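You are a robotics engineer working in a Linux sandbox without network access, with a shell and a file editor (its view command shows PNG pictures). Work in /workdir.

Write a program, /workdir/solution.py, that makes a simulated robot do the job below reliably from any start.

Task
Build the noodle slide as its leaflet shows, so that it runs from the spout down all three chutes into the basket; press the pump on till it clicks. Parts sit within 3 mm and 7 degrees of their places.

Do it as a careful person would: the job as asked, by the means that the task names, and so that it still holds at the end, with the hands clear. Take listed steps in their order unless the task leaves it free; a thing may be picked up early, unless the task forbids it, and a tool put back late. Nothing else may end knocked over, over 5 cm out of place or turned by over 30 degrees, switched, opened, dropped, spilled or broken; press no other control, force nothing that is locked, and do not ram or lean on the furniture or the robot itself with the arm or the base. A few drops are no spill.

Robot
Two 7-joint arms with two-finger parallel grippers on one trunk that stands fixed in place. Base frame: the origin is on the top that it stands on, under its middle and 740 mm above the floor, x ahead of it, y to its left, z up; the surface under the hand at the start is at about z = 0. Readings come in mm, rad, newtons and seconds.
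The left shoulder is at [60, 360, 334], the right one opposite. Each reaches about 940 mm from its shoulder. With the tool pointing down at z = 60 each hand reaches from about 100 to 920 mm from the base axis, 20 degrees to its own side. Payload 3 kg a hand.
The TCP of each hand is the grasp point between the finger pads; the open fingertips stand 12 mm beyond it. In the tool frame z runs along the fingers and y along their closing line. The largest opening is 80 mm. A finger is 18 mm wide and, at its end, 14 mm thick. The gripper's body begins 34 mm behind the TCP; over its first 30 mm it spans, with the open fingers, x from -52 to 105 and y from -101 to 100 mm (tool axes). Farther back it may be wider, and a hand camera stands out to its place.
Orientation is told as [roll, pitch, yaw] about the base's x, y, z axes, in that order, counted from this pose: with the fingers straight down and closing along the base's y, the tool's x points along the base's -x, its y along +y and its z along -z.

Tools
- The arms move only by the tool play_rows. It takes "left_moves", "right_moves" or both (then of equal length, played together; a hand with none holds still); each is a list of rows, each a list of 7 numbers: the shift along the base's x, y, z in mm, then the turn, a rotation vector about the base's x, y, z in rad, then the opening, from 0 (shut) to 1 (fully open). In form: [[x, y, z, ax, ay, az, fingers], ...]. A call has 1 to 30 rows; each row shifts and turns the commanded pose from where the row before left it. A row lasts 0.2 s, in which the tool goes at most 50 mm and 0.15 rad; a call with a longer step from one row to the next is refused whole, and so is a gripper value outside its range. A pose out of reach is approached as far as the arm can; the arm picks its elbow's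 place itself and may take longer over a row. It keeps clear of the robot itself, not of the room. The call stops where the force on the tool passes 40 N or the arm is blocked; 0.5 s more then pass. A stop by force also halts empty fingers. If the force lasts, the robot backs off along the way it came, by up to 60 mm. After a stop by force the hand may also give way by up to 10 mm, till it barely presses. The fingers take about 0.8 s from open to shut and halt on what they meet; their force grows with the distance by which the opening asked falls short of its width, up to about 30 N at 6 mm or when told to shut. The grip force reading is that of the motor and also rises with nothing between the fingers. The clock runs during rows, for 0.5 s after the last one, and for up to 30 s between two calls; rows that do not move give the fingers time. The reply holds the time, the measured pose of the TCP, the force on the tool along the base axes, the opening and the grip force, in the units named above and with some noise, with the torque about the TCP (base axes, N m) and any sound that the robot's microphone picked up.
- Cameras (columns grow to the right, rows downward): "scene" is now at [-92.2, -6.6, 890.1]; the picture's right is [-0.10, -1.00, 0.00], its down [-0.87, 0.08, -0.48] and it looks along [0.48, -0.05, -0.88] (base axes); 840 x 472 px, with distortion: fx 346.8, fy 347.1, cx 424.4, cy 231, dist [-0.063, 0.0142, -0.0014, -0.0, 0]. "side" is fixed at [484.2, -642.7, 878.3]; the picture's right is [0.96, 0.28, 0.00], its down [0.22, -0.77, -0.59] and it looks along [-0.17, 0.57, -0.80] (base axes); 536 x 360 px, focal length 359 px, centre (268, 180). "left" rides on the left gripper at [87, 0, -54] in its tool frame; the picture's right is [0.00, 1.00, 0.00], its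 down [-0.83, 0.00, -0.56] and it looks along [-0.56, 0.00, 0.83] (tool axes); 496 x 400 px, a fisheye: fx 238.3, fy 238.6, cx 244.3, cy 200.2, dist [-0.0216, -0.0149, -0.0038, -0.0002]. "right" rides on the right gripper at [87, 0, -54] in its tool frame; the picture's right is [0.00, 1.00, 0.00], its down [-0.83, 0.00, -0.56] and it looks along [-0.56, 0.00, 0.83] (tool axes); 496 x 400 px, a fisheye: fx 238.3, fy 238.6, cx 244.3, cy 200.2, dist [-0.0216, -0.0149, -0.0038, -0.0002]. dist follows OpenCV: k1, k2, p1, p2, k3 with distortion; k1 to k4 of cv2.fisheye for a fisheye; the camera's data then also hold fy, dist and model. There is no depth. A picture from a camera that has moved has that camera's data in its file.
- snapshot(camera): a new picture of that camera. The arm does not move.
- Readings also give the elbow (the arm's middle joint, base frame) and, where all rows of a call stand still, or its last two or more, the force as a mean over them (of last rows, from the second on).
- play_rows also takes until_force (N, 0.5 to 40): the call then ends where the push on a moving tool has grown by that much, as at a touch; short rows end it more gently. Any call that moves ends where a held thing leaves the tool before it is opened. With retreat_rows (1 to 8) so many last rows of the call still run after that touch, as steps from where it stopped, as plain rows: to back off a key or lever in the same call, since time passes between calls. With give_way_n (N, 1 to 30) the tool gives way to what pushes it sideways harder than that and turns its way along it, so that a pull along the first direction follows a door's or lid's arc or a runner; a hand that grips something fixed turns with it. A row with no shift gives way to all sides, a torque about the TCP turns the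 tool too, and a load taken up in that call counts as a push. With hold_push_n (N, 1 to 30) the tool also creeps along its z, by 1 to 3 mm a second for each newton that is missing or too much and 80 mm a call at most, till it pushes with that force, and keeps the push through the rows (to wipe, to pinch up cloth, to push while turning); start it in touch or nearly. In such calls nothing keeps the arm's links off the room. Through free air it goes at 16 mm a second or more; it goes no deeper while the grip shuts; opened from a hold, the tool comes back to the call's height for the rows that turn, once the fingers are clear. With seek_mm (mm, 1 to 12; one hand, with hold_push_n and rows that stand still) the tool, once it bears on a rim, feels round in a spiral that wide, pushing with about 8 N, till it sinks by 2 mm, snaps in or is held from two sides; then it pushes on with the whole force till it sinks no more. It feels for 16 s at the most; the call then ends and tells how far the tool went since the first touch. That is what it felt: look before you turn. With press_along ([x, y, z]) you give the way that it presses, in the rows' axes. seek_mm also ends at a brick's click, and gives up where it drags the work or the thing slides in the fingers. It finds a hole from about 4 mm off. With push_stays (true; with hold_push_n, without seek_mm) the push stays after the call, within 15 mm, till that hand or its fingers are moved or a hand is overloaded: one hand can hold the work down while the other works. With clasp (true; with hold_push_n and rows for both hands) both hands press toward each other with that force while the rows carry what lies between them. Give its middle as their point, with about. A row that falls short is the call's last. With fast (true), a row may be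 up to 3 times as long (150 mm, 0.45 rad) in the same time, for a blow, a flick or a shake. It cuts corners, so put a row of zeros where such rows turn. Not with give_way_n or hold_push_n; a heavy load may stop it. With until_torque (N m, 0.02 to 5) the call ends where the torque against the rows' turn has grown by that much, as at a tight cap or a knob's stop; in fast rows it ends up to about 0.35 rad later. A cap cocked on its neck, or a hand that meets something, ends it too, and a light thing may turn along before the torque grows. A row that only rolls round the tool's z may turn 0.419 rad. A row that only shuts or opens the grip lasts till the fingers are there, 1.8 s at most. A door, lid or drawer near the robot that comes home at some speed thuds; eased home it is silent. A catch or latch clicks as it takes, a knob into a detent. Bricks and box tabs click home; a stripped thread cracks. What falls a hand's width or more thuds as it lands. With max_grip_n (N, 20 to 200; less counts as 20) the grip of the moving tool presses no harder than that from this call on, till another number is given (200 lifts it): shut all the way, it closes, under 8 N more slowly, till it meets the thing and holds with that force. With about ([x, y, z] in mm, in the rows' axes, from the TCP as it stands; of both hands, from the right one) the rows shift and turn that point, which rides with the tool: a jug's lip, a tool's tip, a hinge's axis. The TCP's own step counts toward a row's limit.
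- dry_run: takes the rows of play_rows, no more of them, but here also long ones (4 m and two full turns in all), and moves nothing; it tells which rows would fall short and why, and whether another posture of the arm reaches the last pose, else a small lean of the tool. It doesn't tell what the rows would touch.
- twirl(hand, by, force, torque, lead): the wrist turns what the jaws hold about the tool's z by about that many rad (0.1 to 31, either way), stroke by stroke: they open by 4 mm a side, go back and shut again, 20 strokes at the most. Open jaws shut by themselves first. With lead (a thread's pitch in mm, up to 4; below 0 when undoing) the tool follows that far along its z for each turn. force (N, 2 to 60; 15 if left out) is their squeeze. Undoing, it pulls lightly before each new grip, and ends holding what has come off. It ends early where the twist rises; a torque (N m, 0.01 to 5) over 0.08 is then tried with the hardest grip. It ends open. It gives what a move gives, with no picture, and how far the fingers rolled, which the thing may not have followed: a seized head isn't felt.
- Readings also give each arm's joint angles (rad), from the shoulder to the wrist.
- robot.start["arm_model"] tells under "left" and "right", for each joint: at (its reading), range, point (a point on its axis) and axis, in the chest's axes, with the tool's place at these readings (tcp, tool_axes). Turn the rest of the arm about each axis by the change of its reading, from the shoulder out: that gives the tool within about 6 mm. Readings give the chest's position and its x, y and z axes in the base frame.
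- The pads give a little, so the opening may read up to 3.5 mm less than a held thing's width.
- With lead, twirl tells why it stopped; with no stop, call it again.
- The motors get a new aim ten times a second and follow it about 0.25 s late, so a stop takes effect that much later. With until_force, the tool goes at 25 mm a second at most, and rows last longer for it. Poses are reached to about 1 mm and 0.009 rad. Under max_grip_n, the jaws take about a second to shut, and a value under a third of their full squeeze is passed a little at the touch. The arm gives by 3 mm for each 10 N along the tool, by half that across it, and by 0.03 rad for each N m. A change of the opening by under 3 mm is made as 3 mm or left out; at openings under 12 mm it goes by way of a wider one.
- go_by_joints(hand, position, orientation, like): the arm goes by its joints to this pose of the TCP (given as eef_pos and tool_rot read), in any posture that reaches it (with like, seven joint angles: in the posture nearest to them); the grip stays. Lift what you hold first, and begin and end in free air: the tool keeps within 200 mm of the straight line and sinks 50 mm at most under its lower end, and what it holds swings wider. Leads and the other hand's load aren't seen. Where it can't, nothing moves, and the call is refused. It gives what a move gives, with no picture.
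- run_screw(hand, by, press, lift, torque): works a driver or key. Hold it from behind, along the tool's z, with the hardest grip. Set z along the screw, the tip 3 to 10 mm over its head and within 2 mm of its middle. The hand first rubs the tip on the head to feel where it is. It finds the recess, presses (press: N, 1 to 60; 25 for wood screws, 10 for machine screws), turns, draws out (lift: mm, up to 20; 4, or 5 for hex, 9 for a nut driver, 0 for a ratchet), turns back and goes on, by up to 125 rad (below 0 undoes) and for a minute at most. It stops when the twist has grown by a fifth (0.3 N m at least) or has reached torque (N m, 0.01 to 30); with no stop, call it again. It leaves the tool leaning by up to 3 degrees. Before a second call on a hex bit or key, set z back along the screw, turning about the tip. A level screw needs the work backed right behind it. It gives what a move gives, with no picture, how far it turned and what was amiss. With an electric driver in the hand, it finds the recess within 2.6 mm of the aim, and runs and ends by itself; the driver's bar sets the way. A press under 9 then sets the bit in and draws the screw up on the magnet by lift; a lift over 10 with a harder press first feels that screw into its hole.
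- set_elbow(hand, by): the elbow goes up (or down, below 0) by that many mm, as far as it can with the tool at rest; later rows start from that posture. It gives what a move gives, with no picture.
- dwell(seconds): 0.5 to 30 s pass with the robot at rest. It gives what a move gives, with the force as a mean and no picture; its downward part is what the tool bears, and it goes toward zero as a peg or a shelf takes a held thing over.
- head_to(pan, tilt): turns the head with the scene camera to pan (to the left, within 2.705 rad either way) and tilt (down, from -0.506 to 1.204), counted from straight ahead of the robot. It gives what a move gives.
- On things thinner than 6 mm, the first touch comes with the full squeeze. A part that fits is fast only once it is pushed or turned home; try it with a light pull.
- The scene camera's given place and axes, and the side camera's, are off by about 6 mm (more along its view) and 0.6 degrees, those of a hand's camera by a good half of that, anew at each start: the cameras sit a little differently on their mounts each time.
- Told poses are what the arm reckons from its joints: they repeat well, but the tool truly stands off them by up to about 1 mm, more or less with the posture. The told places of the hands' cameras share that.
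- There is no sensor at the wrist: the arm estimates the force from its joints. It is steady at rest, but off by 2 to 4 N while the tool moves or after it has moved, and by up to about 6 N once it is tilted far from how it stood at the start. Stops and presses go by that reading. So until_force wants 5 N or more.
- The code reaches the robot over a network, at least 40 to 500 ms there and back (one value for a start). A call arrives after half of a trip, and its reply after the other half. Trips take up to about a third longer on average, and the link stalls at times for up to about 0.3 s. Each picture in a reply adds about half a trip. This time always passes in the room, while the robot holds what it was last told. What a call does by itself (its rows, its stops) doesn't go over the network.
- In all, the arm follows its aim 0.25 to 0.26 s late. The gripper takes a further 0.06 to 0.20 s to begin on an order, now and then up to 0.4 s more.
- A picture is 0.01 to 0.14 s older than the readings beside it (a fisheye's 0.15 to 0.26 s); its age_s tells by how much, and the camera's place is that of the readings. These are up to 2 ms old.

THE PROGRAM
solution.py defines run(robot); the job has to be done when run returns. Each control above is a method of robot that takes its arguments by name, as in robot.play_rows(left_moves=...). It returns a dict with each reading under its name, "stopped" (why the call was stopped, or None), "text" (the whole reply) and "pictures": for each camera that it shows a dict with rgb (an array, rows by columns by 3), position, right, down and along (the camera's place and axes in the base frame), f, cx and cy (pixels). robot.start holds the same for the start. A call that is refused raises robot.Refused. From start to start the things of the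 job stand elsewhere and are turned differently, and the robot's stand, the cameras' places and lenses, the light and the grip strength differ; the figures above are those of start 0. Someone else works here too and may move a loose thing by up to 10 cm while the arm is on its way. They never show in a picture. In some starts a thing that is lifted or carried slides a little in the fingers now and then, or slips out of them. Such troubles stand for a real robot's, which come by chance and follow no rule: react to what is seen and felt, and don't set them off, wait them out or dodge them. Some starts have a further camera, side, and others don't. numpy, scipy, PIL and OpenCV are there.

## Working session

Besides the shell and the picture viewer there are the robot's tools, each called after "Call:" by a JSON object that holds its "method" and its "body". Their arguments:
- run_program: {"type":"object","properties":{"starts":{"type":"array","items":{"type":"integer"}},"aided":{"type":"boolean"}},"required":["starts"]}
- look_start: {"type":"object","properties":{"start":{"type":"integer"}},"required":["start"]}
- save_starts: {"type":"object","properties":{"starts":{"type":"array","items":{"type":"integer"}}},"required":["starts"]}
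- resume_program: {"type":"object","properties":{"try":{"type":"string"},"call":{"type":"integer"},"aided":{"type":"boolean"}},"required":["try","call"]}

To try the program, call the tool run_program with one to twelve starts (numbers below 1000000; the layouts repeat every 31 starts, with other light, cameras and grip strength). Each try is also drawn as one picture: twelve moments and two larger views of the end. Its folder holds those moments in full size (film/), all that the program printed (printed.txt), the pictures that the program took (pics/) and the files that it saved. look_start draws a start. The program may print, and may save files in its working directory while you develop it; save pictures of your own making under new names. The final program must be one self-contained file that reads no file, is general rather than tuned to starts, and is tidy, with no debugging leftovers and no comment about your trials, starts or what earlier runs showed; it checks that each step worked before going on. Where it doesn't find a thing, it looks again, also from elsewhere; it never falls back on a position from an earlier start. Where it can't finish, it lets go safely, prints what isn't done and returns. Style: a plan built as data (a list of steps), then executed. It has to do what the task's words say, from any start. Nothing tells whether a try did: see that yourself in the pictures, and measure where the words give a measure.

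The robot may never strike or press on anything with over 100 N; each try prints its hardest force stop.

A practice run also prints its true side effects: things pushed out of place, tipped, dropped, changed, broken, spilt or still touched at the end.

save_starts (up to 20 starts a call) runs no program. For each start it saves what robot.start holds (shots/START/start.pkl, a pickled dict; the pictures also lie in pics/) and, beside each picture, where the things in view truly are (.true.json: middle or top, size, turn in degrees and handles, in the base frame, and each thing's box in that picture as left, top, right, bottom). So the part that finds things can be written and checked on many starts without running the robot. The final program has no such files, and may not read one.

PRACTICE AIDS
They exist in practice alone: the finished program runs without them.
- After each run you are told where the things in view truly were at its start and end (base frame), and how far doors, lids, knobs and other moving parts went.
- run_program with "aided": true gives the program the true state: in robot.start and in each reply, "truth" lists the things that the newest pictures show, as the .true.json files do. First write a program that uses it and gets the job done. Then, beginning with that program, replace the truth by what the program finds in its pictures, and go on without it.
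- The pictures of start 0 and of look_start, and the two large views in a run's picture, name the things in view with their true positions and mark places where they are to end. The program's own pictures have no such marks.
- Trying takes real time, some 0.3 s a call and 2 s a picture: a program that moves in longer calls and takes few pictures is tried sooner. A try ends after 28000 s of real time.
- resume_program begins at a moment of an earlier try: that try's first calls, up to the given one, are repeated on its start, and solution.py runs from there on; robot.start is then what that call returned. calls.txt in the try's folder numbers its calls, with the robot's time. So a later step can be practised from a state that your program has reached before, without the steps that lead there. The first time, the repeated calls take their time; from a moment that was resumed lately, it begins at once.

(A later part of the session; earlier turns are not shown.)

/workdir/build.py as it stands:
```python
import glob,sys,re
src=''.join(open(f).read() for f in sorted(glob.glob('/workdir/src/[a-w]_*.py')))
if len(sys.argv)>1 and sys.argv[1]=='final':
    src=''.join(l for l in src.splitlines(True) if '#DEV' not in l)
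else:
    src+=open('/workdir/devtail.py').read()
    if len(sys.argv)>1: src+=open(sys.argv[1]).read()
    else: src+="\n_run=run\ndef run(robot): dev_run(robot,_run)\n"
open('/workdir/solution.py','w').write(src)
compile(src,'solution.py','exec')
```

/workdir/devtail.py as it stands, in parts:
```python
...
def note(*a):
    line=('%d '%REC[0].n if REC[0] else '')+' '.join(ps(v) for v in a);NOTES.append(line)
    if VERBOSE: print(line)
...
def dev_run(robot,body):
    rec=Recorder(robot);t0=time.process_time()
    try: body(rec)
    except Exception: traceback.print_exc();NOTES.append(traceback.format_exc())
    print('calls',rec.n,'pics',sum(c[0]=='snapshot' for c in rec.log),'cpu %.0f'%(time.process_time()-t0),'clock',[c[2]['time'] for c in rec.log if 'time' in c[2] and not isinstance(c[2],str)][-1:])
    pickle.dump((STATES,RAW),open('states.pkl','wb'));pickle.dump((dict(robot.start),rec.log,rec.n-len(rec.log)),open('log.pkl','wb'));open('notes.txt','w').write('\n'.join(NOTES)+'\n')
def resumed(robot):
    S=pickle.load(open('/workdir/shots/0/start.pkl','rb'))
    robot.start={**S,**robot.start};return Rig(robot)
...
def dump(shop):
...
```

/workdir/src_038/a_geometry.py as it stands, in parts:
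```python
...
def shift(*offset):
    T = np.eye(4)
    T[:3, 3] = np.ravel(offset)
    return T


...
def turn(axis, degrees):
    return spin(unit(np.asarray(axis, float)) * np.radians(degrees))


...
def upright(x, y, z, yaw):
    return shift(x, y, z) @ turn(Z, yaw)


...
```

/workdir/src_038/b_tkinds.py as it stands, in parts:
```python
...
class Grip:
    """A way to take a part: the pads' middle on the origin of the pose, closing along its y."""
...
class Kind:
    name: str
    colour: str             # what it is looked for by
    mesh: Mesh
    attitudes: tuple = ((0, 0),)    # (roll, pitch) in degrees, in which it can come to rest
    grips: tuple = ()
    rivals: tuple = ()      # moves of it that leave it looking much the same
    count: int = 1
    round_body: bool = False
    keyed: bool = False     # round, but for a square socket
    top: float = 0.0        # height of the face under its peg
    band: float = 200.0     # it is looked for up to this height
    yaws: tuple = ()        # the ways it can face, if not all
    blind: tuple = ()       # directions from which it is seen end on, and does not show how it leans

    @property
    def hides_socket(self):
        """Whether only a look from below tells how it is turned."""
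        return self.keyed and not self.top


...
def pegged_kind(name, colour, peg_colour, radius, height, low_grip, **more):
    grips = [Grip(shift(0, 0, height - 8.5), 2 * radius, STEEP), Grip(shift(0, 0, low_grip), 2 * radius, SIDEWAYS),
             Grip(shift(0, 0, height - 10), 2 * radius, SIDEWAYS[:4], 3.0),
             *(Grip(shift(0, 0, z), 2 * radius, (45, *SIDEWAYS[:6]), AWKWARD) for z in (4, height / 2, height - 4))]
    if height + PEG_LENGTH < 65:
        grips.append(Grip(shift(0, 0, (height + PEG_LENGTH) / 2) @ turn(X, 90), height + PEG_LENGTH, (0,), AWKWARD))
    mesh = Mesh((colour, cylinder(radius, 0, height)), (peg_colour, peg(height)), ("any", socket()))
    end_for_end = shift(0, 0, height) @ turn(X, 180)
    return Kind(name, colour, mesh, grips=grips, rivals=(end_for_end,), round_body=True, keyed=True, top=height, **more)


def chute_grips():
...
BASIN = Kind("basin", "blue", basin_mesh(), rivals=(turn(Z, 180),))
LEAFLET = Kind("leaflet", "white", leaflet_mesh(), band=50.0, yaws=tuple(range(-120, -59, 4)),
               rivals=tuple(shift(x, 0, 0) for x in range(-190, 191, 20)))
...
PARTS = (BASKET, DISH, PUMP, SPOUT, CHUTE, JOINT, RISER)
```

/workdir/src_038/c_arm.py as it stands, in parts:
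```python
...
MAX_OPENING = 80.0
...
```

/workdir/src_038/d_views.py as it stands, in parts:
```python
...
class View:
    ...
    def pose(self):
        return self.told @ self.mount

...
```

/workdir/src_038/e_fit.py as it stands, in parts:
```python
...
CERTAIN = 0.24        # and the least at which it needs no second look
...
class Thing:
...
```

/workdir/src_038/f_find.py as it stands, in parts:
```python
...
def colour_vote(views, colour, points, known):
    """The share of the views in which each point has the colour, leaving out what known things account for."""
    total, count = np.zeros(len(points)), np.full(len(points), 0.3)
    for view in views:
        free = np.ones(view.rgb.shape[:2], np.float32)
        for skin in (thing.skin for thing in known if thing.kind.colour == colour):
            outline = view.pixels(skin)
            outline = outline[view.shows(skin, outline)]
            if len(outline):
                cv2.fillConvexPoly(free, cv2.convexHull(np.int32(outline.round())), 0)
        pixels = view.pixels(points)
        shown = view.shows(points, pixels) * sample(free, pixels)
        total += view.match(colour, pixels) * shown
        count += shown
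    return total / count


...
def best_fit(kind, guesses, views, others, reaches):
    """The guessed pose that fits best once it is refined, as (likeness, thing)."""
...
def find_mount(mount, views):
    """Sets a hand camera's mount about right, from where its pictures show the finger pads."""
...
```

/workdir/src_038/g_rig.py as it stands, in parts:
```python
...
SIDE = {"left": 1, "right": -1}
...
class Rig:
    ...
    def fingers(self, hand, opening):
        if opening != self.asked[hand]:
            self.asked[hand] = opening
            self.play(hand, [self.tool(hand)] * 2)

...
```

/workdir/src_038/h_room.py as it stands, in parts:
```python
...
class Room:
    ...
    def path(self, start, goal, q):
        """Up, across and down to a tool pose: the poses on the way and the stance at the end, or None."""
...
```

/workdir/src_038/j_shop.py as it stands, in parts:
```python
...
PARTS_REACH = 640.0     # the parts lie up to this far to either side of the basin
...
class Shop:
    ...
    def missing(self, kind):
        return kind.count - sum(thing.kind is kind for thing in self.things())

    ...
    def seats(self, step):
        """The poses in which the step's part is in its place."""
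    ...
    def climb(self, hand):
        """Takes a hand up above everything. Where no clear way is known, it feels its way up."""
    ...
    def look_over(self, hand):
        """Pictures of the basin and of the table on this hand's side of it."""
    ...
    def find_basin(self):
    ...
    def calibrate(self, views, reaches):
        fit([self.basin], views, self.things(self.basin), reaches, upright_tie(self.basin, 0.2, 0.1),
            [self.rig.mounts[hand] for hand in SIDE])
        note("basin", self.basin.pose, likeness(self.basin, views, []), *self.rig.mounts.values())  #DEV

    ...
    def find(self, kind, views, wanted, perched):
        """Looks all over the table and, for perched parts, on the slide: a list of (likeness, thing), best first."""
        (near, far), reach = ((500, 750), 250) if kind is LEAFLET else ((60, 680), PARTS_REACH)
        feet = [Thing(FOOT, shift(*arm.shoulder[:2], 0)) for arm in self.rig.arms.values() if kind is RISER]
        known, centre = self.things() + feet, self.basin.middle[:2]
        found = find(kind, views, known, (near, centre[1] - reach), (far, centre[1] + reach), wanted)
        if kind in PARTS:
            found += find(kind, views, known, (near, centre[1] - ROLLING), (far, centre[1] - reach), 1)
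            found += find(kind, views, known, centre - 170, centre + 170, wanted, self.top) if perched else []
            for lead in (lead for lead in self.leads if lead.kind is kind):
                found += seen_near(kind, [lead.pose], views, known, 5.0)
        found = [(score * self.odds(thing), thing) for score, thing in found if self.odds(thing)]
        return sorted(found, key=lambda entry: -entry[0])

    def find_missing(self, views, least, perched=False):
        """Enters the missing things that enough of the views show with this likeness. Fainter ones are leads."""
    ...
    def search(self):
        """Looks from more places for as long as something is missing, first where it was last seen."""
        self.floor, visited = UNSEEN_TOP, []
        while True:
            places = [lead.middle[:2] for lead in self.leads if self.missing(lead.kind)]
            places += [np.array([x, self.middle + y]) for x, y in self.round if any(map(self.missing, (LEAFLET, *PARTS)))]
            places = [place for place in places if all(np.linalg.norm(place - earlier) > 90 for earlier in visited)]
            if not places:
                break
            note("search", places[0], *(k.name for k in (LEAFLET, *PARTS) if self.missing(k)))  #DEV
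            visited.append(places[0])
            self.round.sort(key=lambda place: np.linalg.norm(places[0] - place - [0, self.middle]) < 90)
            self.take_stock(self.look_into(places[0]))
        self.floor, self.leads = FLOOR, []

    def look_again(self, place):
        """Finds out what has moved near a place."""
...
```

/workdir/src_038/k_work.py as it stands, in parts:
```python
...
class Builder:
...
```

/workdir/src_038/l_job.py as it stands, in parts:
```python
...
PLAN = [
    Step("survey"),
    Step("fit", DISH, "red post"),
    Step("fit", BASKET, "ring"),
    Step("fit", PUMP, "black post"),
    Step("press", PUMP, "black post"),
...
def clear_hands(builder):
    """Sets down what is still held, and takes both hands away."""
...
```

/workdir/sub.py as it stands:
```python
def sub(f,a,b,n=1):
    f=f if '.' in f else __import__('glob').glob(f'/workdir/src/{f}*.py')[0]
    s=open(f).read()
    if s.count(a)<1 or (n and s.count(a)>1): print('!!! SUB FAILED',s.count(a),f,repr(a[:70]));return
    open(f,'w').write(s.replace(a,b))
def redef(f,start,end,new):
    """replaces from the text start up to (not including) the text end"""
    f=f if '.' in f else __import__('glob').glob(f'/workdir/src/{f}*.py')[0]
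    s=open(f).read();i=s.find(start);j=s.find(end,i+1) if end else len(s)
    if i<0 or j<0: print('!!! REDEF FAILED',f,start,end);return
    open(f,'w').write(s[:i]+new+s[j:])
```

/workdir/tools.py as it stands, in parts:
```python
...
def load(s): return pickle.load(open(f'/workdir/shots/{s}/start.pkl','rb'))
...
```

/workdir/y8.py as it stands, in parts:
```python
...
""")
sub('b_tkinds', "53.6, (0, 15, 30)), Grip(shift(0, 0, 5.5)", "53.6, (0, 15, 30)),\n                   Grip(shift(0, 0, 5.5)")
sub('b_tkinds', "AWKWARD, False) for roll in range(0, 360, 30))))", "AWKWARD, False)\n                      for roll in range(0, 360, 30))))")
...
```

```bash
cd /workdir; cat dev.py; cat src/g_rig.py; ls runs/039_start319/pics | sed -n '1,6p'; awk '$2>560 && $2<900' runs/039_start319/calls.txt | awk '{printf "%s:%s:%s ", $1,$2,substr($4,1,4)}' | cut -c1-3000
```

```text
import glob,time,sys
for f in sorted(glob.glob('/workdir/src/[a-w]_*.py')): exec(compile(open(f).read(),f,'exec'))
exec(open('/workdir/devtail.py').read())
import tools
from tools import save,grid,up,log,load,pickle
np.set_printoptions(precision=2,suppress=True,linewidth=200)
_S=load(0);ARMS={h:Arm(_S,h) for h in('left','right')}
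def tool_of(s,h):
    T=shift(s[h+'_eef_pos']);T[:3,:3]=Rotation.from_euler('xyz',s[h+'_tool_rot']).as_matrix();return T@FINGERS_DOWN
class Fake:
    Refused=KeyError
    def __init__(s): s.start=_S
    def snapshot(s,camera): return {'pictures':{camera:s.pic}}
def mkviews(L,mounts=None):
    rig=Rig(Fake());V=[]
    if mounts: rig.mounts=mounts
    for l in L:
        rig.state=l['state'];rig.robot.pic=l['pic'];v=rig.look(l['cam']);v.cam=l['cam'];v.tag=l['tag'];v.tool=rig.tool(v.cam) if v.cam in SIDE else None;V.append(v)
    return V,rig.mounts
def kind_of(name):
    if 'board' in name: return None
    for k in (LEAFLET,BASIN,*PARTS):
        if k.name in name: return k
def mstr(m): return step_between(np.eye(4),m)*[1,1,1,57.3,57.3,57.3]
def ref(s):
    th,M=pickle.load(open('/workdir/ref.pkl','rb'))[s];V,M=mkviews(tools.slog(s),M)
    return [Thing(KN[n],p) for n,p in th],V,M
class Sim:
    """kinematics only"""
    Refused=KeyError
    def __init__(s,start=None):
        s.start=dict(start or _S);s.q={h:np.array(s.start[h+'_joint angles']) for h in SIDE};s.w={h:80. for h in SIDE};s.stop={h:0 for h in SIDE}
        s.cmd={h:tool_of(s.start,h) for h in SIDE};s.n=0
    def reply(s):
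        r={'stopped':None,'text':''};s.n+=1
        for h in SIDE:
            T=ARMS[h].tools(s.q[h])[0];r[h+'_eef_pos']=place_of(T);r[h+'_tool_rot']=Rotation.from_matrix((T@FINGERS_DOWN)[:3,:3]).as_euler('xyz')
            r[h+'_joint angles']=s.q[h];r[h+'_grip_width']=s.w[h];r[h+'_wrist_force']=[0,0,0]
        return r
    def play_rows(s,**k):
        for h in SIDE:
            T=ARMS[h].tools(s.q[h])[0]
            for row in k.get(h+'_moves',[]):
                assert np.linalg.norm(row[:3])<=50 and np.linalg.norm(row[3:6])<=.15,row
                T=nudged(T,np.array(row[:6]));s.q[h]=ARMS[h].solve(s.q[h],T,8)[0][0];s.w[h]=max(row[6]*80,s.stop[h])
        return s.reply()
    def go_by_joints(s,hand,position,orientation,like):
        s.q[hand]=np.array(like);return s.reply()
    def head_to(s,**k): return s.reply()
    def dry_run(s,**k): return {}
def world(run,robot=None):
    if isinstance(run,int): th,M=pickle.load(open('/workdir/ref.pkl','rb'))[run]
    else: th,M=pickle.load(open(glob.glob(f'/workdir/runs/{run}*/world.pkl')[0],'rb'))
    shop=Shop(Rig(robot or Sim()));T=[Thing(KN[n],p) for n,p in th]
    shop.basin=[t for t in T if t.kind is BASIN][0];shop.loose=[t for t in T if t.kind is not BASIN]
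    for c in shop.rig.mounts: shop.rig.mounts[c][:]=M[c]
    shop.floor=FLOOR
    if not robot:
        for h in SIDE: shop.rest(h)
    return shop
class Replay:
    def __init__(s,run):
        s.start,s.log,s.n0=(*pickle.load(open(glob.glob(f'/workdir/runs/{run}*/log.pkl')[0],'rb')),0)[:3];s.n=0;REC[0]=s
    class Refused(Exception): pass
    def __getattr__(s,name):
        def call(**k):
            if s.n>=len(s.log): raise SystemExit('log ends')
            n,kk,r=s.log[s.n];s.n+=1
            if n!=name: raise SystemExit(f'diverged at {s.n}: {name} for {n}')
            if isinstance(r,str): raise s.Refused(r)
            return r
        return call
def logviews(run,mounts=None):
    """call number -> view"""
    R=Replay(run);rig=Rig(Fake());rig.state=dict(R.start);V={};REC[0]=None
    if mounts: rig.mounts=mounts
    for i,(n,k,rep) in enumerate(R.log,1+R.n0):
        if n=='snapshot':
            rig.robot.pic=rep['pictures'][k['camera']];V[i]=v=rig.look(k['camera']);v.cam=k['camera'];v.state=dict(rig.state);v.age=rig.robot.pic['age_s']
            v.tool=rig.tool(v.cam) if v.cam in SIDE else None
        elif not isinstance(rep,str) and n!='dry_run': rig.state.update(rep)
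    return V
def state(run,n=None,sim=False):
    rig=Rig(Sim());shop=restore(rig,run,n)
    if sim:
        for h in SIDE: rig.robot.q[h]=np.array(shop.saved['state'][h+'_joint angles'])
        rig.state.update(rig.robot.reply())
    return shop
def overlay(v,things,f=5,half=60,others=()):
    c=v.pixels(things[0].middle[None])[0].round().astype(int);x0,y0=np.maximum(c-half,0)
    im=up(v.rgb.astype('u1')[y0:y0+2*half,x0:x0+2*half].copy(),f)
    for t,col in zip(things,((255,0,0),(0,255,255),(255,255,255))):
        e=match_edges(v,t,others,2)
        if e is None: continue
        for p in (v.pixels(e.points)-[x0,y0]+.5)*f-.5: cv2.circle(im,tuple(int(round(a)) for a in p),1,col,-1)
    out=np.zeros((2*half*f,2*half*f,3),'u1');out[:im.shape[0],:im.shape[1]]=im
    return out[::-1,::-1].copy()


# ---------------------------------------------------------------------------
# The robot's controls
# ---------------------------------------------------------------------------

SIDE = {"left": 1, "right": -1}
OTHER = {"left": "right", "right": "left"}


class Trouble(Exception):
    """Something did not go as planned."""


class Unsure(Trouble):
    """The part is still held, but not as planned. Nothing else can have changed."""


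class Short(Trouble):
    """A hand has not got all the way, though it met nothing."""


class Rig:
    """The robot, in terms of poses and views."""

    def __init__(self, robot):
        self.robot, self.state = robot, dict(robot.start)
        self.arms = {hand: Arm(robot.start, hand) for hand in SIDE}
        self.mounts = {camera: np.eye(4) for camera in ("scene", *SIDE)}
        self.asked = dict.fromkeys(SIDE, MAX_OPENING)
        self.last_moved = "left"
        self.sounds = []

    def call(self, control, **arguments):
        try:
            reply = getattr(self.robot, control)(**arguments)
        except self.robot.Refused as refusal:
            raise Trouble(f"{control} was refused: {refusal}") from None
        if control != "snapshot":
            self.state.update(reply)
        if "heard" in reply:
            self.sounds.append(str(reply["heard"]))
        return reply

    def tool(self, hand):
        pose = shift(self.state[f"{hand}_eef_pos"])
        pose[:3, :3] = Rotation.from_euler("xyz", self.state[f"{hand}_tool_rot"]).as_matrix()
        return pose @ FINGERS_DOWN

    def posture(self, hand):
        return np.array(self.state[f"{hand}_joint angles"])

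    def width(self, hand):
        return self.state[f"{hand}_grip_width"]

    def force(self, hand):  #DEV
        return np.array(self.state[f"{hand}_wrist_force"])  #DEV
  #DEV
    def rows(self, hand, poses):
        fingers = min(1.0, self.asked[hand] / MAX_OPENING)
        return [[*step_between(a, b).tolist(), fingers] for a, b in zip([self.tool(hand), *poses], poses)]

    def play(self, hand, poses, **options):
        """Goes through the poses, one to a row. Returns the last reply."""
        rows, self.last_moved = self.rows(hand, poses), hand
        for first in range(0, len(rows), 30):
            reply = self.call("play_rows", **{f"{hand}_moves": rows[first:first + 30]}, **options)
            if reply["stopped"]:
                break
        if "left the tool" in str(reply["stopped"]):    # the fingers have yet to shut, and the part to come to rest
            self.call("dwell", seconds=3)
        return reply

    def slide(self, hand, goal, mm=30.0, **options):
        """Goes straight to a pose, by so many mm a row. Returns why it stopped short, or None."""
        return self.play(hand, poses_between(self.tool(hand), goal, mm, mm / 300) + [goal], **options)["stopped"]

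    def settle(self, hand, goal):
        """Goes to a pose close by, and corrects what it misses it by."""
        for _ in range(4):
            self.play(hand, [goal, goal])
            distance, angle = gap_between(self.tool(hand), goal)
            if distance < 0.6 and angle < 0.4:
                break

    def fingers(self, hand, opening):
        if opening != self.asked[hand]:
            self.asked[hand] = opening
            self.play(hand, [self.tool(hand)] * 2)

    def jump(self, hand, goal, posture):
        """Goes by the joints to a pose and posture. Tells whether the robot found a way."""
        angles = Rotation.from_matrix((goal @ FINGERS_DOWN)[:3, :3]).as_euler("xyz")
        try:
            return not self.call("go_by_joints", hand=hand, position=place_of(goal).tolist(),
                                 orientation=angles.tolist(), like=posture.tolist())["stopped"]
        except Trouble:
            return False

    def look(self, camera):
        picture = self.call("snapshot", camera=camera)["pictures"][camera]
        hands, balls = [], [[[0, 0, 10, 60]]]       # the foot of the head's stand, and then the arms
        for hand, arm in self.arms.items():
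            balls.append([[arm.shoulder[0] - back, arm.shoulder[1], 0, 88] for back in (0, 50, 100)])
            boxes = hand_boxes(self.width(hand))
            hands.append((self.tool(hand), np.delete(boxes, CAMERA_BOXES, axis=0) if hand == camera else boxes))
            seen = arm.ball_link < (4 if hand == camera else 7)
            balls.append(np.column_stack([arm.balls(self.posture(hand))[0], arm.ball_radius])[seen])
        told, pads = frame(picture["right"], picture["along"], picture["position"]), []
        if camera in SIDE:
            told = self.tool(camera) @ CAMERA_ON_TOOL
            pads = [Thing(PAD, self.tool(camera) @ turn(Z, a) @ shift(0, self.width(camera) / 2, 0)) for a in (0, 180)]
        return View(picture, told, self.mounts[camera], hands, np.concatenate(balls), pads)
000_left.json
000_left.png
000_right.json
000_right.png
000_scene.json
000_scene.png
250:562.1:play 251:562.2:snap 252:565.1:play 253:565.1:snap 254:567.1:play 255:568.1:play 256:569.1:play 257:570.1:play 258:571.1:play 259:574.5:play 260:575.7:play 261:578.1:play 262:578.2:snap 263:581.3:play 264:583.3:play 265:585.7:go_b 266:588.7:play 267:588.8:snap 268:590.6:play 269:594.4:play 270:595.8:play 271:599.0:play 272:599.1:snap 273:604.6:play 274:610.7:play 275:610.7:snap 276:610.9:snap 277:617.4:play 278:621.2:play 279:622.9:play 280:624.1:play 281:626.5:play 282:629.0:play 283:633.2:go_b 284:634.4:play 285:634.5:snap 286:638.8:play 287:638.8:snap 288:640.9:play 289:641.8:play 290:642.8:play 291:643.8:play 292:644.8:play 293:648.2:play 294:649.8:play 295:652.2:play 296:652.3:snap 297:661.7:play 298:667.1:play 299:667.2:snap 300:668.9:play 301:672.7:play 302:674.1:play 303:677.3:play 304:677.4:snap 305:685.0:play 306:688.8:go_b 307:689.9:play 308:690.0:snap 309:690.2:snap 310:692.5:play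 311:696.4:play 312:698.1:play 313:699.3:play 314:701.7:play 315:704.1:play 316:707.0:go_b 317:708.2:play 318:708.3:snap 319:715.3:play 320:719.7:play 321:719.8:snap 322:721.8:play 323:722.8:play 324:723.8:play 325:724.8:play 326:728.3:play 327:729.4:play 328:731.8:play 329:732.0:snap 330:737.8:play 331:742.3:go_b 332:748.9:play 333:749.0:snap 334:750.9:play 335:754.7:play 336:755.9:play 337:759.1:play 338:759.1:snap 339:764.1:play 340:768.3:play 341:769.5:play 342:771.7:play 343:773.4:play 344:776.0:play 345:783.4:go_b 346:785.4:play 347:785.4:snap 348:787.2:play 349:790.2:go_b 350:792.2:play 351:792.2:snap 352:796.4:play 353:796.4:snap 354:798.1:play 355:800.4:go_b 356:804.4:play 357:811.1:play 358:811.1:snap 359:812.8:play 360:816.5:play 361:817.9:play 362:820.6:play 363:824.2:dwel 364:827.8:dwel 365:830.6:play 366:837.2:play 367:840.4:play 368:840.5:snap 369:844.6:play 370:844.7:snap 371:848.8:play 372:848.9:snap 373:853.0:play 374:853.1:snap 375:857.2:play 376:859.5:play 377:859.5:snap 378:861.3:play 379:865.1:play 380:866.3:play 381:869.5:play 382:869.6:snap 383:873.4:play 384:877.0:dwel 385:880.6:dwel 386:882.6:play 387:889.6:go_b 388:891.9:play 389:891.9:snap 390:893.9:play 391:896.6:go_b 392:898.6:play 393:898.7:snap 
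```

```bash
cd /workdir; ls runs/039_start319/pics | grep png | awk -F_ '$1>=355 && $1<=620' | tr '\n' ' '; cat devtail.py | head -80; cat runs/039_start319/pics/382*.json | head -30 | tr -d '\n ' | cut -c1-600
```

```text
361_left.png 364_left.png 372_left.png 377_right.png 382_right.png 392_right.png 396_right.png 398_right.png 403_right.png 414_right.png 416_right.png 418_right.png 420_right.png 423_right.png 428_right.png 436_right.png 440_right.png 442_right.png 444_right.png 449_left.png 451_left.png 453_left.png 455_left.png 462_right.png 466_right.png 470_right.png 472_right.png 474_right.png 479_right.png 483_right.png 485_right.png 487_right.png 491_right.png 493_right.png 495_right.png 497_right.png 502_left.png 506_left.png 508_left.png 513_right.png 518_left.png 521_left.png 525_left.png 527_left.png 532_right.png 536_right.png 538_right.png 540_right.png 546_left.png 548_left.png 552_left.png 554_left.png 558_left.png 561_left.png 565_left.png 571_left.png 575_left.png 577_left.png 584_right.png 588_right.png 592_right.png 594_right.png 596_right.png 599_right.png 603_right.png 607_right.png 610_right.png 612_right.png 616_right.png 620_right.png 
import pickle, time, traceback, os
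def ps(v):
    if isinstance(v,np.ndarray) and v.shape==(4,4):
        if abs(v[2,2])>.9 and np.linalg.norm(v[:3,3])<25 and gap_between(np.eye(4),v)[1]<25:
            return '<%.1f %.1f %.1f|%.1f %.1f %.1f>'%tuple(step_between(np.eye(4),v)*[1,1,1,57.3,57.3,57.3])
        w=v@FINGERS_DOWN if v[2,2]<-.5 else v
        return '(%.1f %.1f %.1f y%.1f t%.1f)'%(*v[:3,3],yaw_of(w),tilt_of(w))
    if isinstance(v,np.ndarray): return str(v.round(1).tolist()).replace(',','')
    if isinstance(v,float): return '%.2f'%v
    return str(v)
NOTES=[];REC=[None]
def note(*a):
    line=('%d '%REC[0].n if REC[0] else '')+' '.join(ps(v) for v in a);NOTES.append(line)
    if VERBOSE: print(line)
VERBOSE=False
class Recorder:
    def __init__(s,robot,n=0): s.robot=robot;s.start=robot.start;s.Refused=robot.Refused;s.log=[];s.n=n;REC[0]=s
    def __getattr__(s,name):
        def call(**k):
            s.n+=1
            try: r=getattr(s.robot,name)(**k)
            except s.Refused as e:
                s.log.append((name,k,'REFUSED '+str(e)));note('REFUSED',name,e);raise
            s.log.append((name,k,dict(r)))
            if r.get('stopped') and name!='dry_run': note('   stop:',r['stopped'][:90])
            for key in r:
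                if 'sound' in key or 'heard' in key: note('   sound:',key,r[key])
            return r
        return call
def dev_run(robot,body):
    rec=Recorder(robot);t0=time.process_time()
    try: body(rec)
    except Exception: traceback.print_exc();NOTES.append(traceback.format_exc())
    print('calls',rec.n,'pics',sum(c[0]=='snapshot' for c in rec.log),'cpu %.0f'%(time.process_time()-t0),'clock',[c[2]['time'] for c in rec.log if 'time' in c[2] and not isinstance(c[2],str)][-1:])
    pickle.dump((STATES,RAW),open('states.pkl','wb'));pickle.dump((dict(robot.start),rec.log,rec.n-len(rec.log)),open('log.pkl','wb'));open('notes.txt','w').write('\n'.join(NOTES)+'\n')
def resumed(robot):
    S=pickle.load(open('/workdir/shots/0/start.pkl','rb'))
    robot.start={**S,**robot.start};return Rig(robot)
STATES={};RAW={};KN={k.name:k for k in (LEAFLET,BASIN,PAD,*PARTS)}
def dump(shop):
    if not isinstance(shop.rig.robot,Recorder) or shop.hold: return
    def th(t):
        for v in t.views:
            if id(v) not in RAW:
                d={k:x for k,x in v.__dict__.items() if k not in('colours','mount')};d['rgb']=v.rgb.astype('u1');d['pads']=[]
                d['cam']=[c for c,m in shop.rig.mounts.items() if m is v.mount][0];RAW[id(v)]=d;KEEP.append(v)
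        return t.kind.name,t.pose.copy(),[id(v) for v in t.views],t.clicked
    STATES[REC[0].n]=dict(basin=th(shop.basin),loose=[th(t) for t in shop.loose],
        stacks={k:[th(t) for t in v] for k,v in shop.stacks.items()},mounts={k:m.copy() for k,m in shop.rig.mounts.items()},asked=dict(shop.rig.asked),state={k:v for k,v in shop.rig.state.items() if k!='pictures'})
KEEP=[]
def restore(rig,run,n=None):
    import glob
    S,raw=pickle.load(open(glob.glob(f'/workdir/runs/{run}*/states.pkl')[0],'rb'));S=S[n or min(S)];shop=Shop(rig);V={}
    for c in rig.mounts: rig.mounts[c][:]=S['mounts'][c]
    def view(i):
        if i not in V:
            v=V[i]=View.__new__(View);v.__dict__.update(raw[i]);v.rgb=v.rgb.astype('f4');v.colours=colour_maps(v.rgb);v.mount=rig.mounts[v.cam]
        return V[i]
    def th(t): return Thing(KN[t[0]],t[1],[view(i) for i in t[2]],(*t,True)[3])
    shop.basin=th(S['basin']);shop.loose=[th(t) for t in S['loose']+S.get('scenery',[])]
    shop.stacks={k:[th(t) for t in v] for k,v in S['stacks'].items()};rig.asked=S['asked'];shop.floor=FLOOR;shop.saved=S
    return shop
def resume(robot,run,n,steps=None):
    def body(rec):
        rec.n=n;shop=restore(resumed(rec),run,n)
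        B=Builder(shop);B.surveyed=True;print('left',len(carry_out(B)));clear_hands(B)
    dev_run(robot,body)
{"position":[621.3,-243.2,112.6],"right":[0.0242,-0.9997,0.0006],"down":[-0.7435,-0.0176,0.6685],"along":[-0.6683,-0.0166,-0.7437],"f":238.3,"cx":244.3,"cy":200.2,"fy":238.6,"dist":[-0.0216,-0.0149,-0.0038,-0.0002],"model":"fisheye","age_s":0.174}
```

```bash
cd /workdir; cat > g1.py <<'E'
import sys,glob,json,cv2,numpy as np
run=sys.argv[1];ns=eval(sys.argv[2]);sc=float(sys.argv[3]);cols=int(sys.argv[4]) if len(sys.argv)>4 else 4
T=[]
for n in ns:
    f=glob.glob(f'/workdir/runs/{run}/pics/{n:03d}_*.png')[0];j=json.load(open(f[:-3]+'json'))
    im=cv2.resize(cv2.imread(f)[::-1,::-1].copy(),(int(496*sc),int(400*sc)),interpolation=cv2.INTER_AREA)
    cv2.putText(im,f"{n} {[round(a) for a in j['position']]}",(3,12),0,.4,(0,255,255));T.append(im)
while len(T)%cols: T.append(0*T[0])
cv2.imwrite('/workdir/tmp/a.png',np.vstack([np.hstack(T[i:i+cols]) for i in range(0,len(T),cols)]))
E
python g1.py 039_start319 "[382,392,396,398,403,414,416,418,420,423,428,436]" 0.7
```

```text
(no output)
```

View /workdir/tmp/a.png

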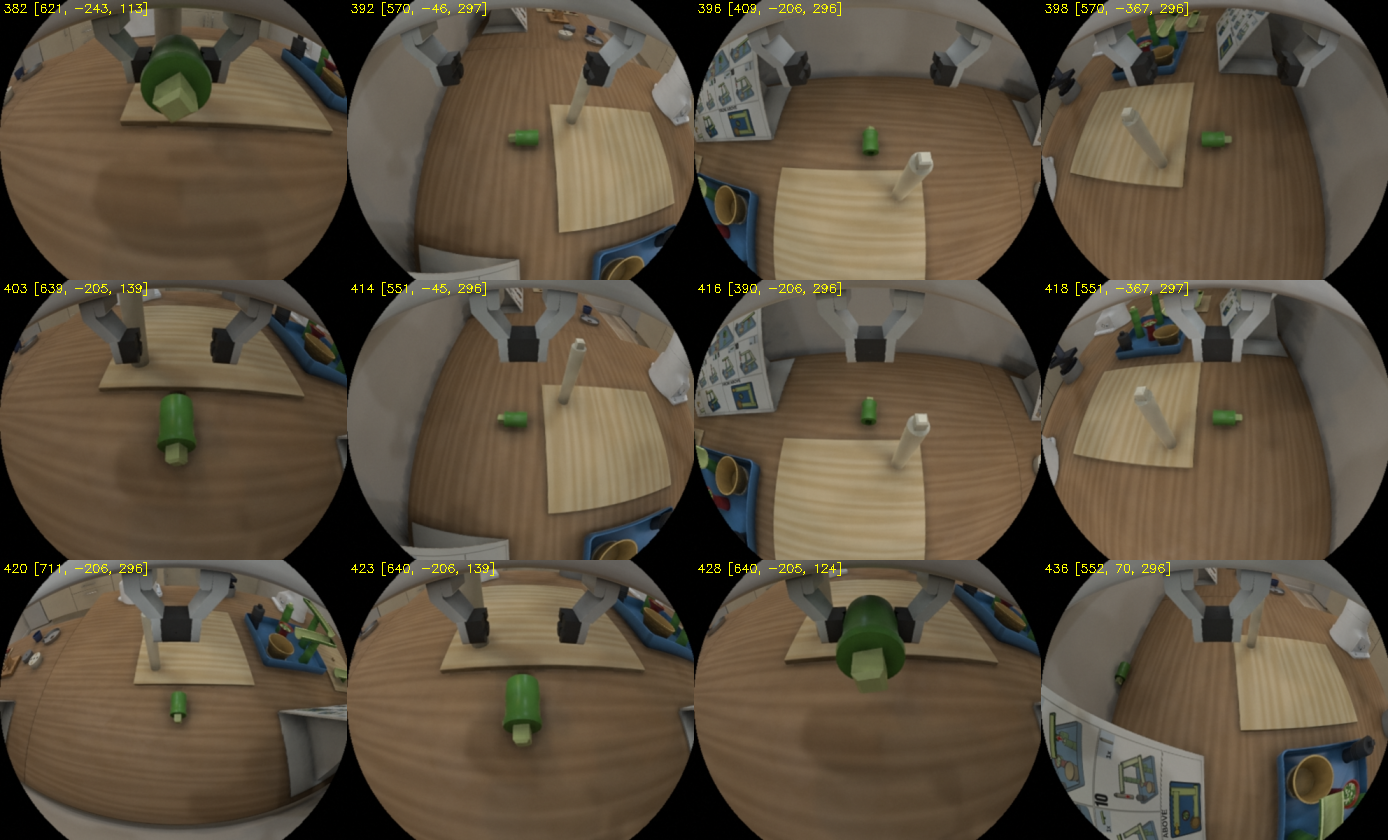

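```bash
cd /workdir; python - <<'E'
import glob,json,numpy as np
out=[]
for f in sorted(glob.glob('runs/039_start319/pics/*.json'),key=lambda f:int(f.split('/')[-1].split('_')[0])):
    n=int(f.split('/')[-1].split('_')[0]);j=json.load(open(f))
    if n>430 and j['position'][2]<235:
        p=np.array(j['position']);a=np.array(j['along']);out.append((n,p.round().tolist(),(p+a*150).round().tolist()))
for o in out: print(o)
E
```

```text
(462, [354.0, 50.0, 222.0], [328.0, 130.0, 98.0])
(584, [369.0, 58.0, 218.0], [327.0, 131.0, 94.0])
(599, [369.0, 22.0, 202.0], [337.0, 112.0, 86.0])
(795, [369.0, 56.0, 217.0], [326.0, 129.0, 93.0])
(889, [336.0, 60.0, 224.0], [331.0, 126.0, 89.0])
(909, [311.0, 179.0, 218.0], [337.0, 115.0, 85.0])
(1072, [399.0, 35.0, 199.0], [340.0, 113.0, 85.0])
(1078, [376.0, 58.0, 224.0], [340.0, 112.0, 88.0])
(1080, [377.0, 58.0, 225.0], [342.0, 112.0, 89.0])
(1097, [375.0, 53.0, 223.0], [341.0, 110.0, 89.0])
(1102, [380.0, 56.0, 221.0], [342.0, 112.0, 87.0])
(1104, [378.0, 56.0, 221.0], [340.0, 112.0, 87.0])
(1172, [391.0, 45.0, 210.0], [339.0, 114.0, 88.0])
(1216, [370.0, 57.0, 217.0], [328.0, 130.0, 93.0])
(1271, [371.0, 65.0, 214.0], [329.0, 135.0, 88.0])
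(1285, [391.0, 52.0, 221.0], [335.0, 115.0, 97.0])
(1304, [373.0, 47.0, 208.0], [330.0, 142.0, 99.0])
```

```bash
cd /workdir; python g1.py 039_start319 "[462,584,599,909,1080,1104,1271,1285]" 0.7
```

```text
(no output)
```

View /workdir/tmp/a.png

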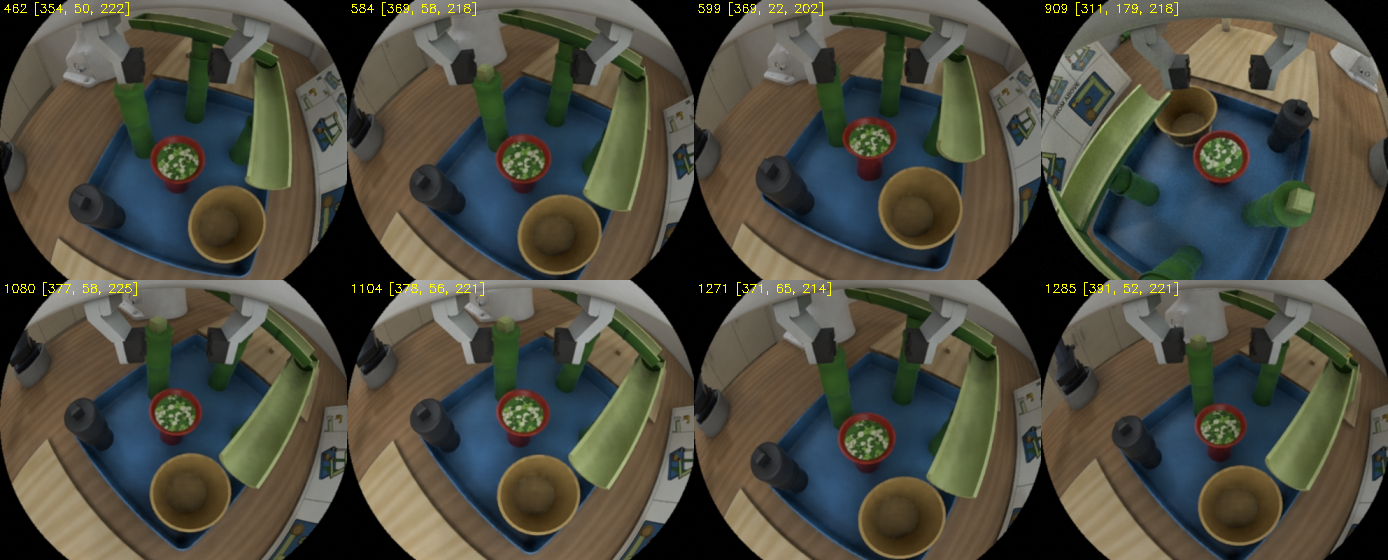

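```bash
cd /workdir; python - <<'E'
import glob,re,os
tot=0;n=0
for d in sorted(glob.glob('runs/*_start*')):
    p=d+'/printed.txt'
    if not os.path.exists(p): continue
    t=open(p).read()
    if int(d.split('/')[1][:3])<18: continue
    k=len(re.findall('left the tool|slipped out',t));n+=1;tot+=k
    if k: print(d[5:],k,re.findall(r'\w+ (\w+) \(.*(?:left the tool|slipped out)',t),'' if 'built' in t or 'left 0' in t else 'NOT')
print(n,tot)
E
grep -n "CONVINCING =\|CERTAIN\b.*=\|STRIKING.*=" src/*.py | head; sed -n 1,35p src/d_colours.py
```

```text
020_start42 1 ['spout'] NOT
020_start58 1 ['pump'] NOT
020_start67 3 ['chute', 'spout', 'spout'] NOT
022_start100 1 ['dish'] NOT
022_start102 1 ['joint'] NOT
022_start104 3 ['joint', 'riser', 'spout'] NOT
022_start96 1 ['pump'] NOT
022_start99 1 ['chute'] NOT
028_start130 1 ['chute'] 
030_start138 1 ['joint'] 
030_start143 4 ['joint', 'joint', 'chute', 'spout'] 
031_start148 1 ['joint'] 
031_start149 2 ['joint', 'riser'] 
031_start151 2 ['joint', 'spout'] 
032_start156 1 ['joint'] 
032_start166 1 ['joint'] 
033_start200 3 ['chute', 'chute', 'chute'] 
033_start201 1 ['dish'] NOT
033_start205 1 ['pump'] 
034_start201 1 ['dish'] NOT
035_start201 1 ['dish'] 
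035_start208 3 ['pump', 'chute', 'riser'] NOT
035_start210 1 ['joint'] 
035_start213 1 ['joint'] 
037_start217 1 ['joint'] 
037_start221 1 ['joint'] 
038_start224 1 ['joint'] 
038_start226 2 ['joint', 'riser'] 
038_start229 1 ['chute'] 
039_start305 1 ['chute'] 
039_start313 2 ['riser', 'spout'] 
039_start316 1 ['riser'] 
039_start319 2 ['joint', 'joint'] NOT
101 49
src/e_fit.py:7:CONVINCING = 0.16     # the least likeness at which a thing counts as seen
src/e_fit.py:8:CERTAIN = 0.24        # and the least at which it needs no second look
src/e_fit.py:9:STRIKING = 0.30       # and the least at which two pictures are enough


# ---------------------------------------------------------------------------
# Pictures
# ---------------------------------------------------------------------------

def ramp(value, low, high):
    return np.clip((value - low) / (high - low), 0, 1)


def colour_maps(rgb):
    """How well each pixel fits each colour, up to 255. The wooden top in the picture sets the white balance."""
    r, g, b = np.moveaxis(np.log(cv2.GaussianBlur(rgb, (0, 0), 0.6) + 8), -1, 0)
    red, blue = r - g, b - g
    wood = (red > 0.08) & (red < 0.5) & (blue < -0.22) & (blue > -0.55)
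    light = g - np.median(g[g > 3])
    if wood.mean() > 0.05:
        red = red - np.clip(np.median(red[wood]) - 0.235, -0.08, 0.08)
        blue = blue - np.clip(np.median(blue[wood]) + 0.35, -0.08, 0.08)
        light = g - np.median(g[wood])
    cool, orange = blue - red, red + 0.3 * blue
    green = ramp(red + 0.5 * blue, -0.08, -0.18) * ramp(red, 0.13, 0.05) * ramp(blue, -0.1, -0.25)
    neutral = ramp(cool, 0.2, 0.05) * (1 - green)
    scarlet = ramp(red, 0.42, 0.6)
    ringed = ndimage.binary_fill_holes(cv2.dilate(np.uint8(red > 0.42), np.ones((3, 3))))
    maps = {"green": green,
            "pale": green * ramp(red, -0.25, -0.1),
            "blue": ramp(cool, 0.05, 0.35) * ramp(blue, -0.05, 0.08),
            "red": np.maximum(scarlet, cv2.erode(np.float32(ringed), np.ones((5, 5)))),
            "yellow": ramp(blue, -0.55, -0.75) * ramp(orange, 0.04, -0.02) * ramp(red, 0.05, 0.12),
            "straw": ramp(blue, -0.42, -0.52) * ramp(orange, -0.02, 0.03) * ramp(red, 0.5, 0.42),
            "dark": neutral * ramp(cool, -0.45, -0.3) * ramp(light, 0.2, -0.15),
            "white": neutral * ramp(cool, -0.52, -0.32) * ramp(light, -0.3, 0.0),
            "any": np.zeros_like(red)}
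    return {colour: np.uint8(np.round(255 * match)) for colour, match in maps.items()}
```

```bash
cd /workdir; python - <<'E'
from sub import *
sub('b_tkinds','''    count: int = 1
''','''    filling: str = None     # the colour of what it holds, which is not to be taken for a part
    count: int = 1
''')
sub('b_tkinds','''round_body=True, keyed=True,
            grips=(Grip(shift(0, 0, 33.5), 53.6, (0, 15, 30)),
                   Grip(shift(0, 0, 5.5), 27.8, (75, 90, 105, 120, 150, 180))))''','''round_body=True, keyed=True,
            filling="green", grips=(Grip(shift(0, 0, 33.5), 53.6, (0, 15, 30)),
                                    Grip(shift(0, 0, 5.5), 27.8, (75, 90, 105, 120, 150, 180))))''')
sub('f_find','''for thing in known if thing.kind.colour == colour):''','''for thing in known if colour in (thing.kind.colour, thing.kind.filling)):''')
sub('j_shop','''else ((60, 680), PARTS_REACH)''','''else ((60, self.back), PARTS_REACH)''')
sub('j_shop','''            places += [np.array([x, self.middle + y]) for x, y in self.round if any(map(self.missing, (LEAFLET, *PARTS)))]
''','''            if any(map(self.missing, (LEAFLET, *PARTS))):
                places += [np.array([x, self.middle + y]) for x, y in self.round]
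''')
E
cat > e_res.py <<'E'
def run(robot):
    def body(rec):
        rec.n=385;shop=Shop(resumed(rec));B=Builder(shop)
        for h in SIDE: shop.climb(h);shop.rig.asked[h]=0;shop.rig.fingers(h,MAX_OPENING)
        shop.floor=230
        shop.basin=shop.find_basin()
        views=[v for h in SIDE for v in shop.look_over(h)]
        for h in SIDE: find_mount(shop.rig.mounts[h],views)
        guesses=[shift(x,y,0)@shop.basin.pose@turn(Z,yaw) for x,y,yaw in itertools.product((0,-30,30),(0,-30,30),(0,180))]
        shop.basin=best_fit(BASIN,guesses,views,[],(14,10,7,5))[1]
        shop.calibrate(views,(12,9,7,5,4,3,2,2))
        for step in PLAN[:12]:
            if step.action=='fit': shop.stacks[step.site].append(Thing(step.kind,shop.seats(step)[0]))
        shop.stacks['black post'][0].clicked=True
        shop.find_missing(views,CERTAIN);shop.calibrate(views,(3,2,2));note('back',shop.back)
        B.surveyed=True;dump(shop)
        shop.search();shop.look_again(shop.basin.middle);dump(shop)
        print('missing',[k.name for k in PARTS if shop.missing(k)]);clear_hands(B)
    dev_run(robot,body)
E
python build.py e_res.py; grep -n "class Thing" -A14 src/*.py | head -30
```

```text
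src/e_fit.py:15:class Thing:
src/e_fit.py-16-    kind: Kind
src/e_fit.py-17-    pose: np.ndarray
src/e_fit.py-18-    views: list = field(default_factory=list)       # pictures that show it where it now is
src/e_fit.py-19-    clicked: bool = False
src/e_fit.py-20-
src/e_fit.py-21-    @property
src/e_fit.py-22-    def middle(self):
src/e_fit.py-23-        return apply(self.pose, self.kind.mesh.middle)
src/e_fit.py-24-
src/e_fit.py-25-    @property
src/e_fit.py-26-    def skin(self):
src/e_fit.py-27-        return apply(self.pose, self.kind.mesh.skin)
src/e_fit.py-28-
src/e_fit.py-29-
```

Call:
{"method": "resume_program", "body": {"try": "039_start319", "call": 385}}

```text
start 319: the program ran to its end; ended at 980 s after 41 calls; force stops 0; side effects: none; picture: runs/040_start319/film.png
truly, at the start (base frame, mm): noodle slide basin middle [339.0, 153.0, 25.0], turned 89.0 degrees; bamboo joint middle [163.0, -268.0, 15.0], turned -98.0 degrees; bamboo chute middle [217.0, 420.0, 32.0], turned -42.0 degrees; bamboo joint middle [273.0, -5.0, 27.0], turned 67.0 degrees; bamboo joint middle [252.0, -84.0, 36.0], turned -40.0 degrees; bamboo chute middle [360.0, 436.0, 32.0], turned -92.0 degrees; bamboo joint middle [250.0, -277.0, 36.0], turned 83.0 degrees; bamboo joint middle [546.0, -246.0, 15.0], turned -89.0 degrees; bamboo joint middle [303.0, -178.0, 36.0], turned -60.0 degrees; bamboo chute middle [460.0, 432.0, 32.0], turned -92.0 degrees; noodle basket middle [527.0, -152.0, 30.0], turned 82.0 degrees; spring onion dish middle [382.0, -142.0, 25.0], turned 48.0 degrees; riser pipe middle [465.0, -255.0, 85.0], turned -90.0 degrees; water spout middle [433.0, 574.0, 26.0], turned -152.0 degrees; water pump middle [197.0, -175.0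, 28.0], turned -151.0 degrees; noodle slide leaflet middle [651.0, 221.0, 133.0], turned -92.0 degrees
truly, at the end (base frame, mm): noodle slide basin middle [339.0, 153.0, 25.0], turned 89.0 degrees; bamboo joint middle [270.0, 156.0, 106.0], turned 0.0 degrees; bamboo chute middle [323.0, 243.0, 144.0], turned -2.0 degrees; bamboo joint middle [270.0, 156.0, 64.0], turned -90.0 degrees; bamboo joint middle [410.0, 189.0, 64.0], turned -1.0 degrees; bamboo chute middle [410.0, 190.0, 102.0], turned -91.0 degrees; bamboo joint middle [324.0, 243.0, 106.0], turned -91.0 degrees; bamboo joint middle [785.0, -163.0, 15.0], turned -1.0 degrees; bamboo joint middle [324.0, 243.0, 64.0], turned 89.0 degrees; bamboo chute middle [460.0, 432.0, 32.0], turned -92.0 degrees; noodle basket middle [400.0, 76.0, 29.0], turned 2.0 degrees; spring onion dish middle [331.0, 123.0, 53.0], turned 88.0 degrees; riser pipe middle [465.0, -255.0, 85.0], turned -90.0 degrees; water spout middle [433.0, 574.0, 26.0], turned -152.0 degrees; water pump middle [268.0, 46.0, 66.0], turned -1.0 degrees
missing []
calls 426 pics 13 cpu 21 clock [980.2]
```

```bash
cd /workdir; cat runs/040_start319/notes.txt | cut -c1-160
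```

```text
404 basin (338.7 153.1 0.2 y89.1 t0.0) 0.18 <0.0 0.0 0.0|0.0 0.0 0.0> <1.7 -1.6 0.4|-0.3 -0.0 -0.0> <-0.2 -3.2 4.7|0.4 0.1 -0.2>
404 spout (448.0 581.5 8.0 y-151.6 t0.0) 0.40 3
404 chute (463.1 430.3 -0.0 y83.6 t0.0) 0.33 3
404 joint (644.5 79.9 33.0 y169.8 t43.1) 0.29 2
404 riser (578.1 433.8 6.9 y-92.0 t88.5) 0.35 2
404 basin (338.8 153.2 0.2 y89.2 t0.0) 0.18 <0.0 0.0 0.0|0.0 0.0 0.0> <1.8 -1.6 0.4|-0.3 -0.1 -0.0> <-0.2 -3.2 4.6|0.4 0.1 -0.2>
404 back 730.00
404 search [370.0 153.2] leaflet
414    basin seen <-0.1 -0.5 -1.0|0.0 0.0 -0.3> 0.30
424    basin seen <0.2 0.0 0.3|0.1 0.0 0.0> 0.30
```

```bash
cd /workdir; cat > e_res.py <<'E'
def run(robot):
    def body(rec):
        rec.n=385;shop=Shop(resumed(rec));B=Builder(shop)
        for h in SIDE: shop.climb(h);shop.rig.asked[h]=0;shop.rig.fingers(h,MAX_OPENING)
        shop.basin=Thing(BASIN,upright(338.8,153.2,0,89.1))
        for step in PLAN[:12]:
            if step.action=='fit': shop.stacks[step.site].append(Thing(step.kind,shop.seats(step)[0]))
        shop.stacks['black post'][0].clicked=True
        views=[v for h in SIDE for v in shop.look_over(h)]
        for h in SIDE: find_mount(shop.rig.mounts[h],views)
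        shop.calibrate(views,(12,9,7,5,4,3,2,2))
        shop.find_missing(views,CERTAIN);shop.calibrate(views,(3,2,2));note('back',shop.back)
        B.surveyed=True;dump(shop)
        shop.search();shop.look_again(shop.basin.middle);dump(shop)
        print('missing',[k.name for k in PARTS if shop.missing(k)]);clear_hands(B)
    dev_run(robot,body)
E
python build.py e_res.py
```

```text
(no output)
```

Call:
{"method": "resume_program", "body": {"try": "039_start319", "call": 385}}

```text
start 319: the program ran to its end; ended at 1011 s after 59 calls; force stops 0; side effects: none; picture: runs/041_start319/film.png
truly, at the start (base frame, mm): noodle slide basin middle [339.0, 153.0, 25.0], turned 89.0 degrees; bamboo joint middle [163.0, -268.0, 15.0], turned -98.0 degrees; bamboo chute middle [217.0, 420.0, 32.0], turned -42.0 degrees; bamboo joint middle [273.0, -5.0, 27.0], turned 67.0 degrees; bamboo joint middle [252.0, -84.0, 36.0], turned -40.0 degrees; bamboo chute middle [360.0, 436.0, 32.0], turned -92.0 degrees; bamboo joint middle [250.0, -277.0, 36.0], turned 83.0 degrees; bamboo joint middle [546.0, -246.0, 15.0], turned -89.0 degrees; bamboo joint middle [303.0, -178.0, 36.0], turned -60.0 degrees; bamboo chute middle [460.0, 432.0, 32.0], turned -92.0 degrees; noodle basket middle [527.0, -152.0, 30.0], turned 82.0 degrees; spring onion dish middle [382.0, -142.0, 25.0], turned 48.0 degrees; riser pipe middle [465.0, -255.0, 85.0], turned -90.0 degrees; water spout middle [433.0, 574.0, 26.0], turned -152.0 degrees; water pump middle [197.0, -175.0, 28.0], turned -151.0 degrees; noodle slide leaflet middle [651.0, 221.0, 133.0], turned -92.0 degrees
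truly, at the end (base frame, mm): noodle slide basin middle [339.0, 153.0, 25.0], turned 89.0 degrees; bamboo joint middle [270.0, 156.0, 106.0], turned 0.0 degrees; bamboo chute middle [323.0, 243.0, 144.0], turned -2.0 degrees; bamboo joint middle [270.0, 156.0, 64.0], turned -90.0 degrees; bamboo joint middle [410.0, 189.0, 64.0], turned -1.0 degrees; bamboo chute middle [410.0, 190.0, 102.0], turned -91.0 degrees; bamboo joint middle [324.0, 243.0, 106.0], turned -91.0 degrees; bamboo joint middle [785.0, -163.0, 15.0], turned -1.0 degrees; bamboo joint middle [324.0, 243.0, 64.0], turned 89.0 degrees; bamboo chute middle [460.0, 432.0, 32.0], turned -92.0 degrees; noodle basket middle [400.0, 76.0, 29.0], turned 2.0 degrees; spring onion dish middle [331.0, 123.0, 53.0], turned 88.0 degrees; riser pipe middle [465.0, -255.0, 85.0], turned -90.0 degrees; water spout middle [433.0, 574.0, 26.0], turned -152.0 degrees; water pump middle [268.0, 46.0, 66.0], turned -1.0 degrees
missing []
calls 444 pics 18 cpu 23 clock [1011.4]
```

```bash
cd /workdir; cat runs/041_start319/notes.txt | cut -c1-160
```

```text
432 basin (339.0 152.4 0.0 y89.1 t0.0) 0.19 <0.0 0.0 0.0|0.0 0.0 0.0> <1.7 -1.8 0.5|-0.4 -0.1 -0.1> <-0.0 -3.3 4.7|0.3 0.1 -0.1>
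432 spout (448.5 581.3 7.9 y-151.6 t0.0) 0.36 7
432 chute (460.1 431.3 8.0 y-92.1 t0.0) 0.38 7
432 joint (749.6 -150.1 34.2 y47.5 t116.9) 0.24 5
432 riser (465.3 -255.5 8.0 y-0.7 t0.0) 0.29 7
432 basin (339.0 152.4 0.0 y89.1 t0.0) 0.19 <0.0 0.0 0.0|0.0 0.0 0.0> <1.7 -1.8 0.5|-0.4 -0.1 -0.1> <-0.0 -3.3 4.7|0.3 0.1 -0.1>
432 back 727.98
442    basin seen <0.3 -0.3 -0.3|0.0 -0.0 -0.3> 0.29
```

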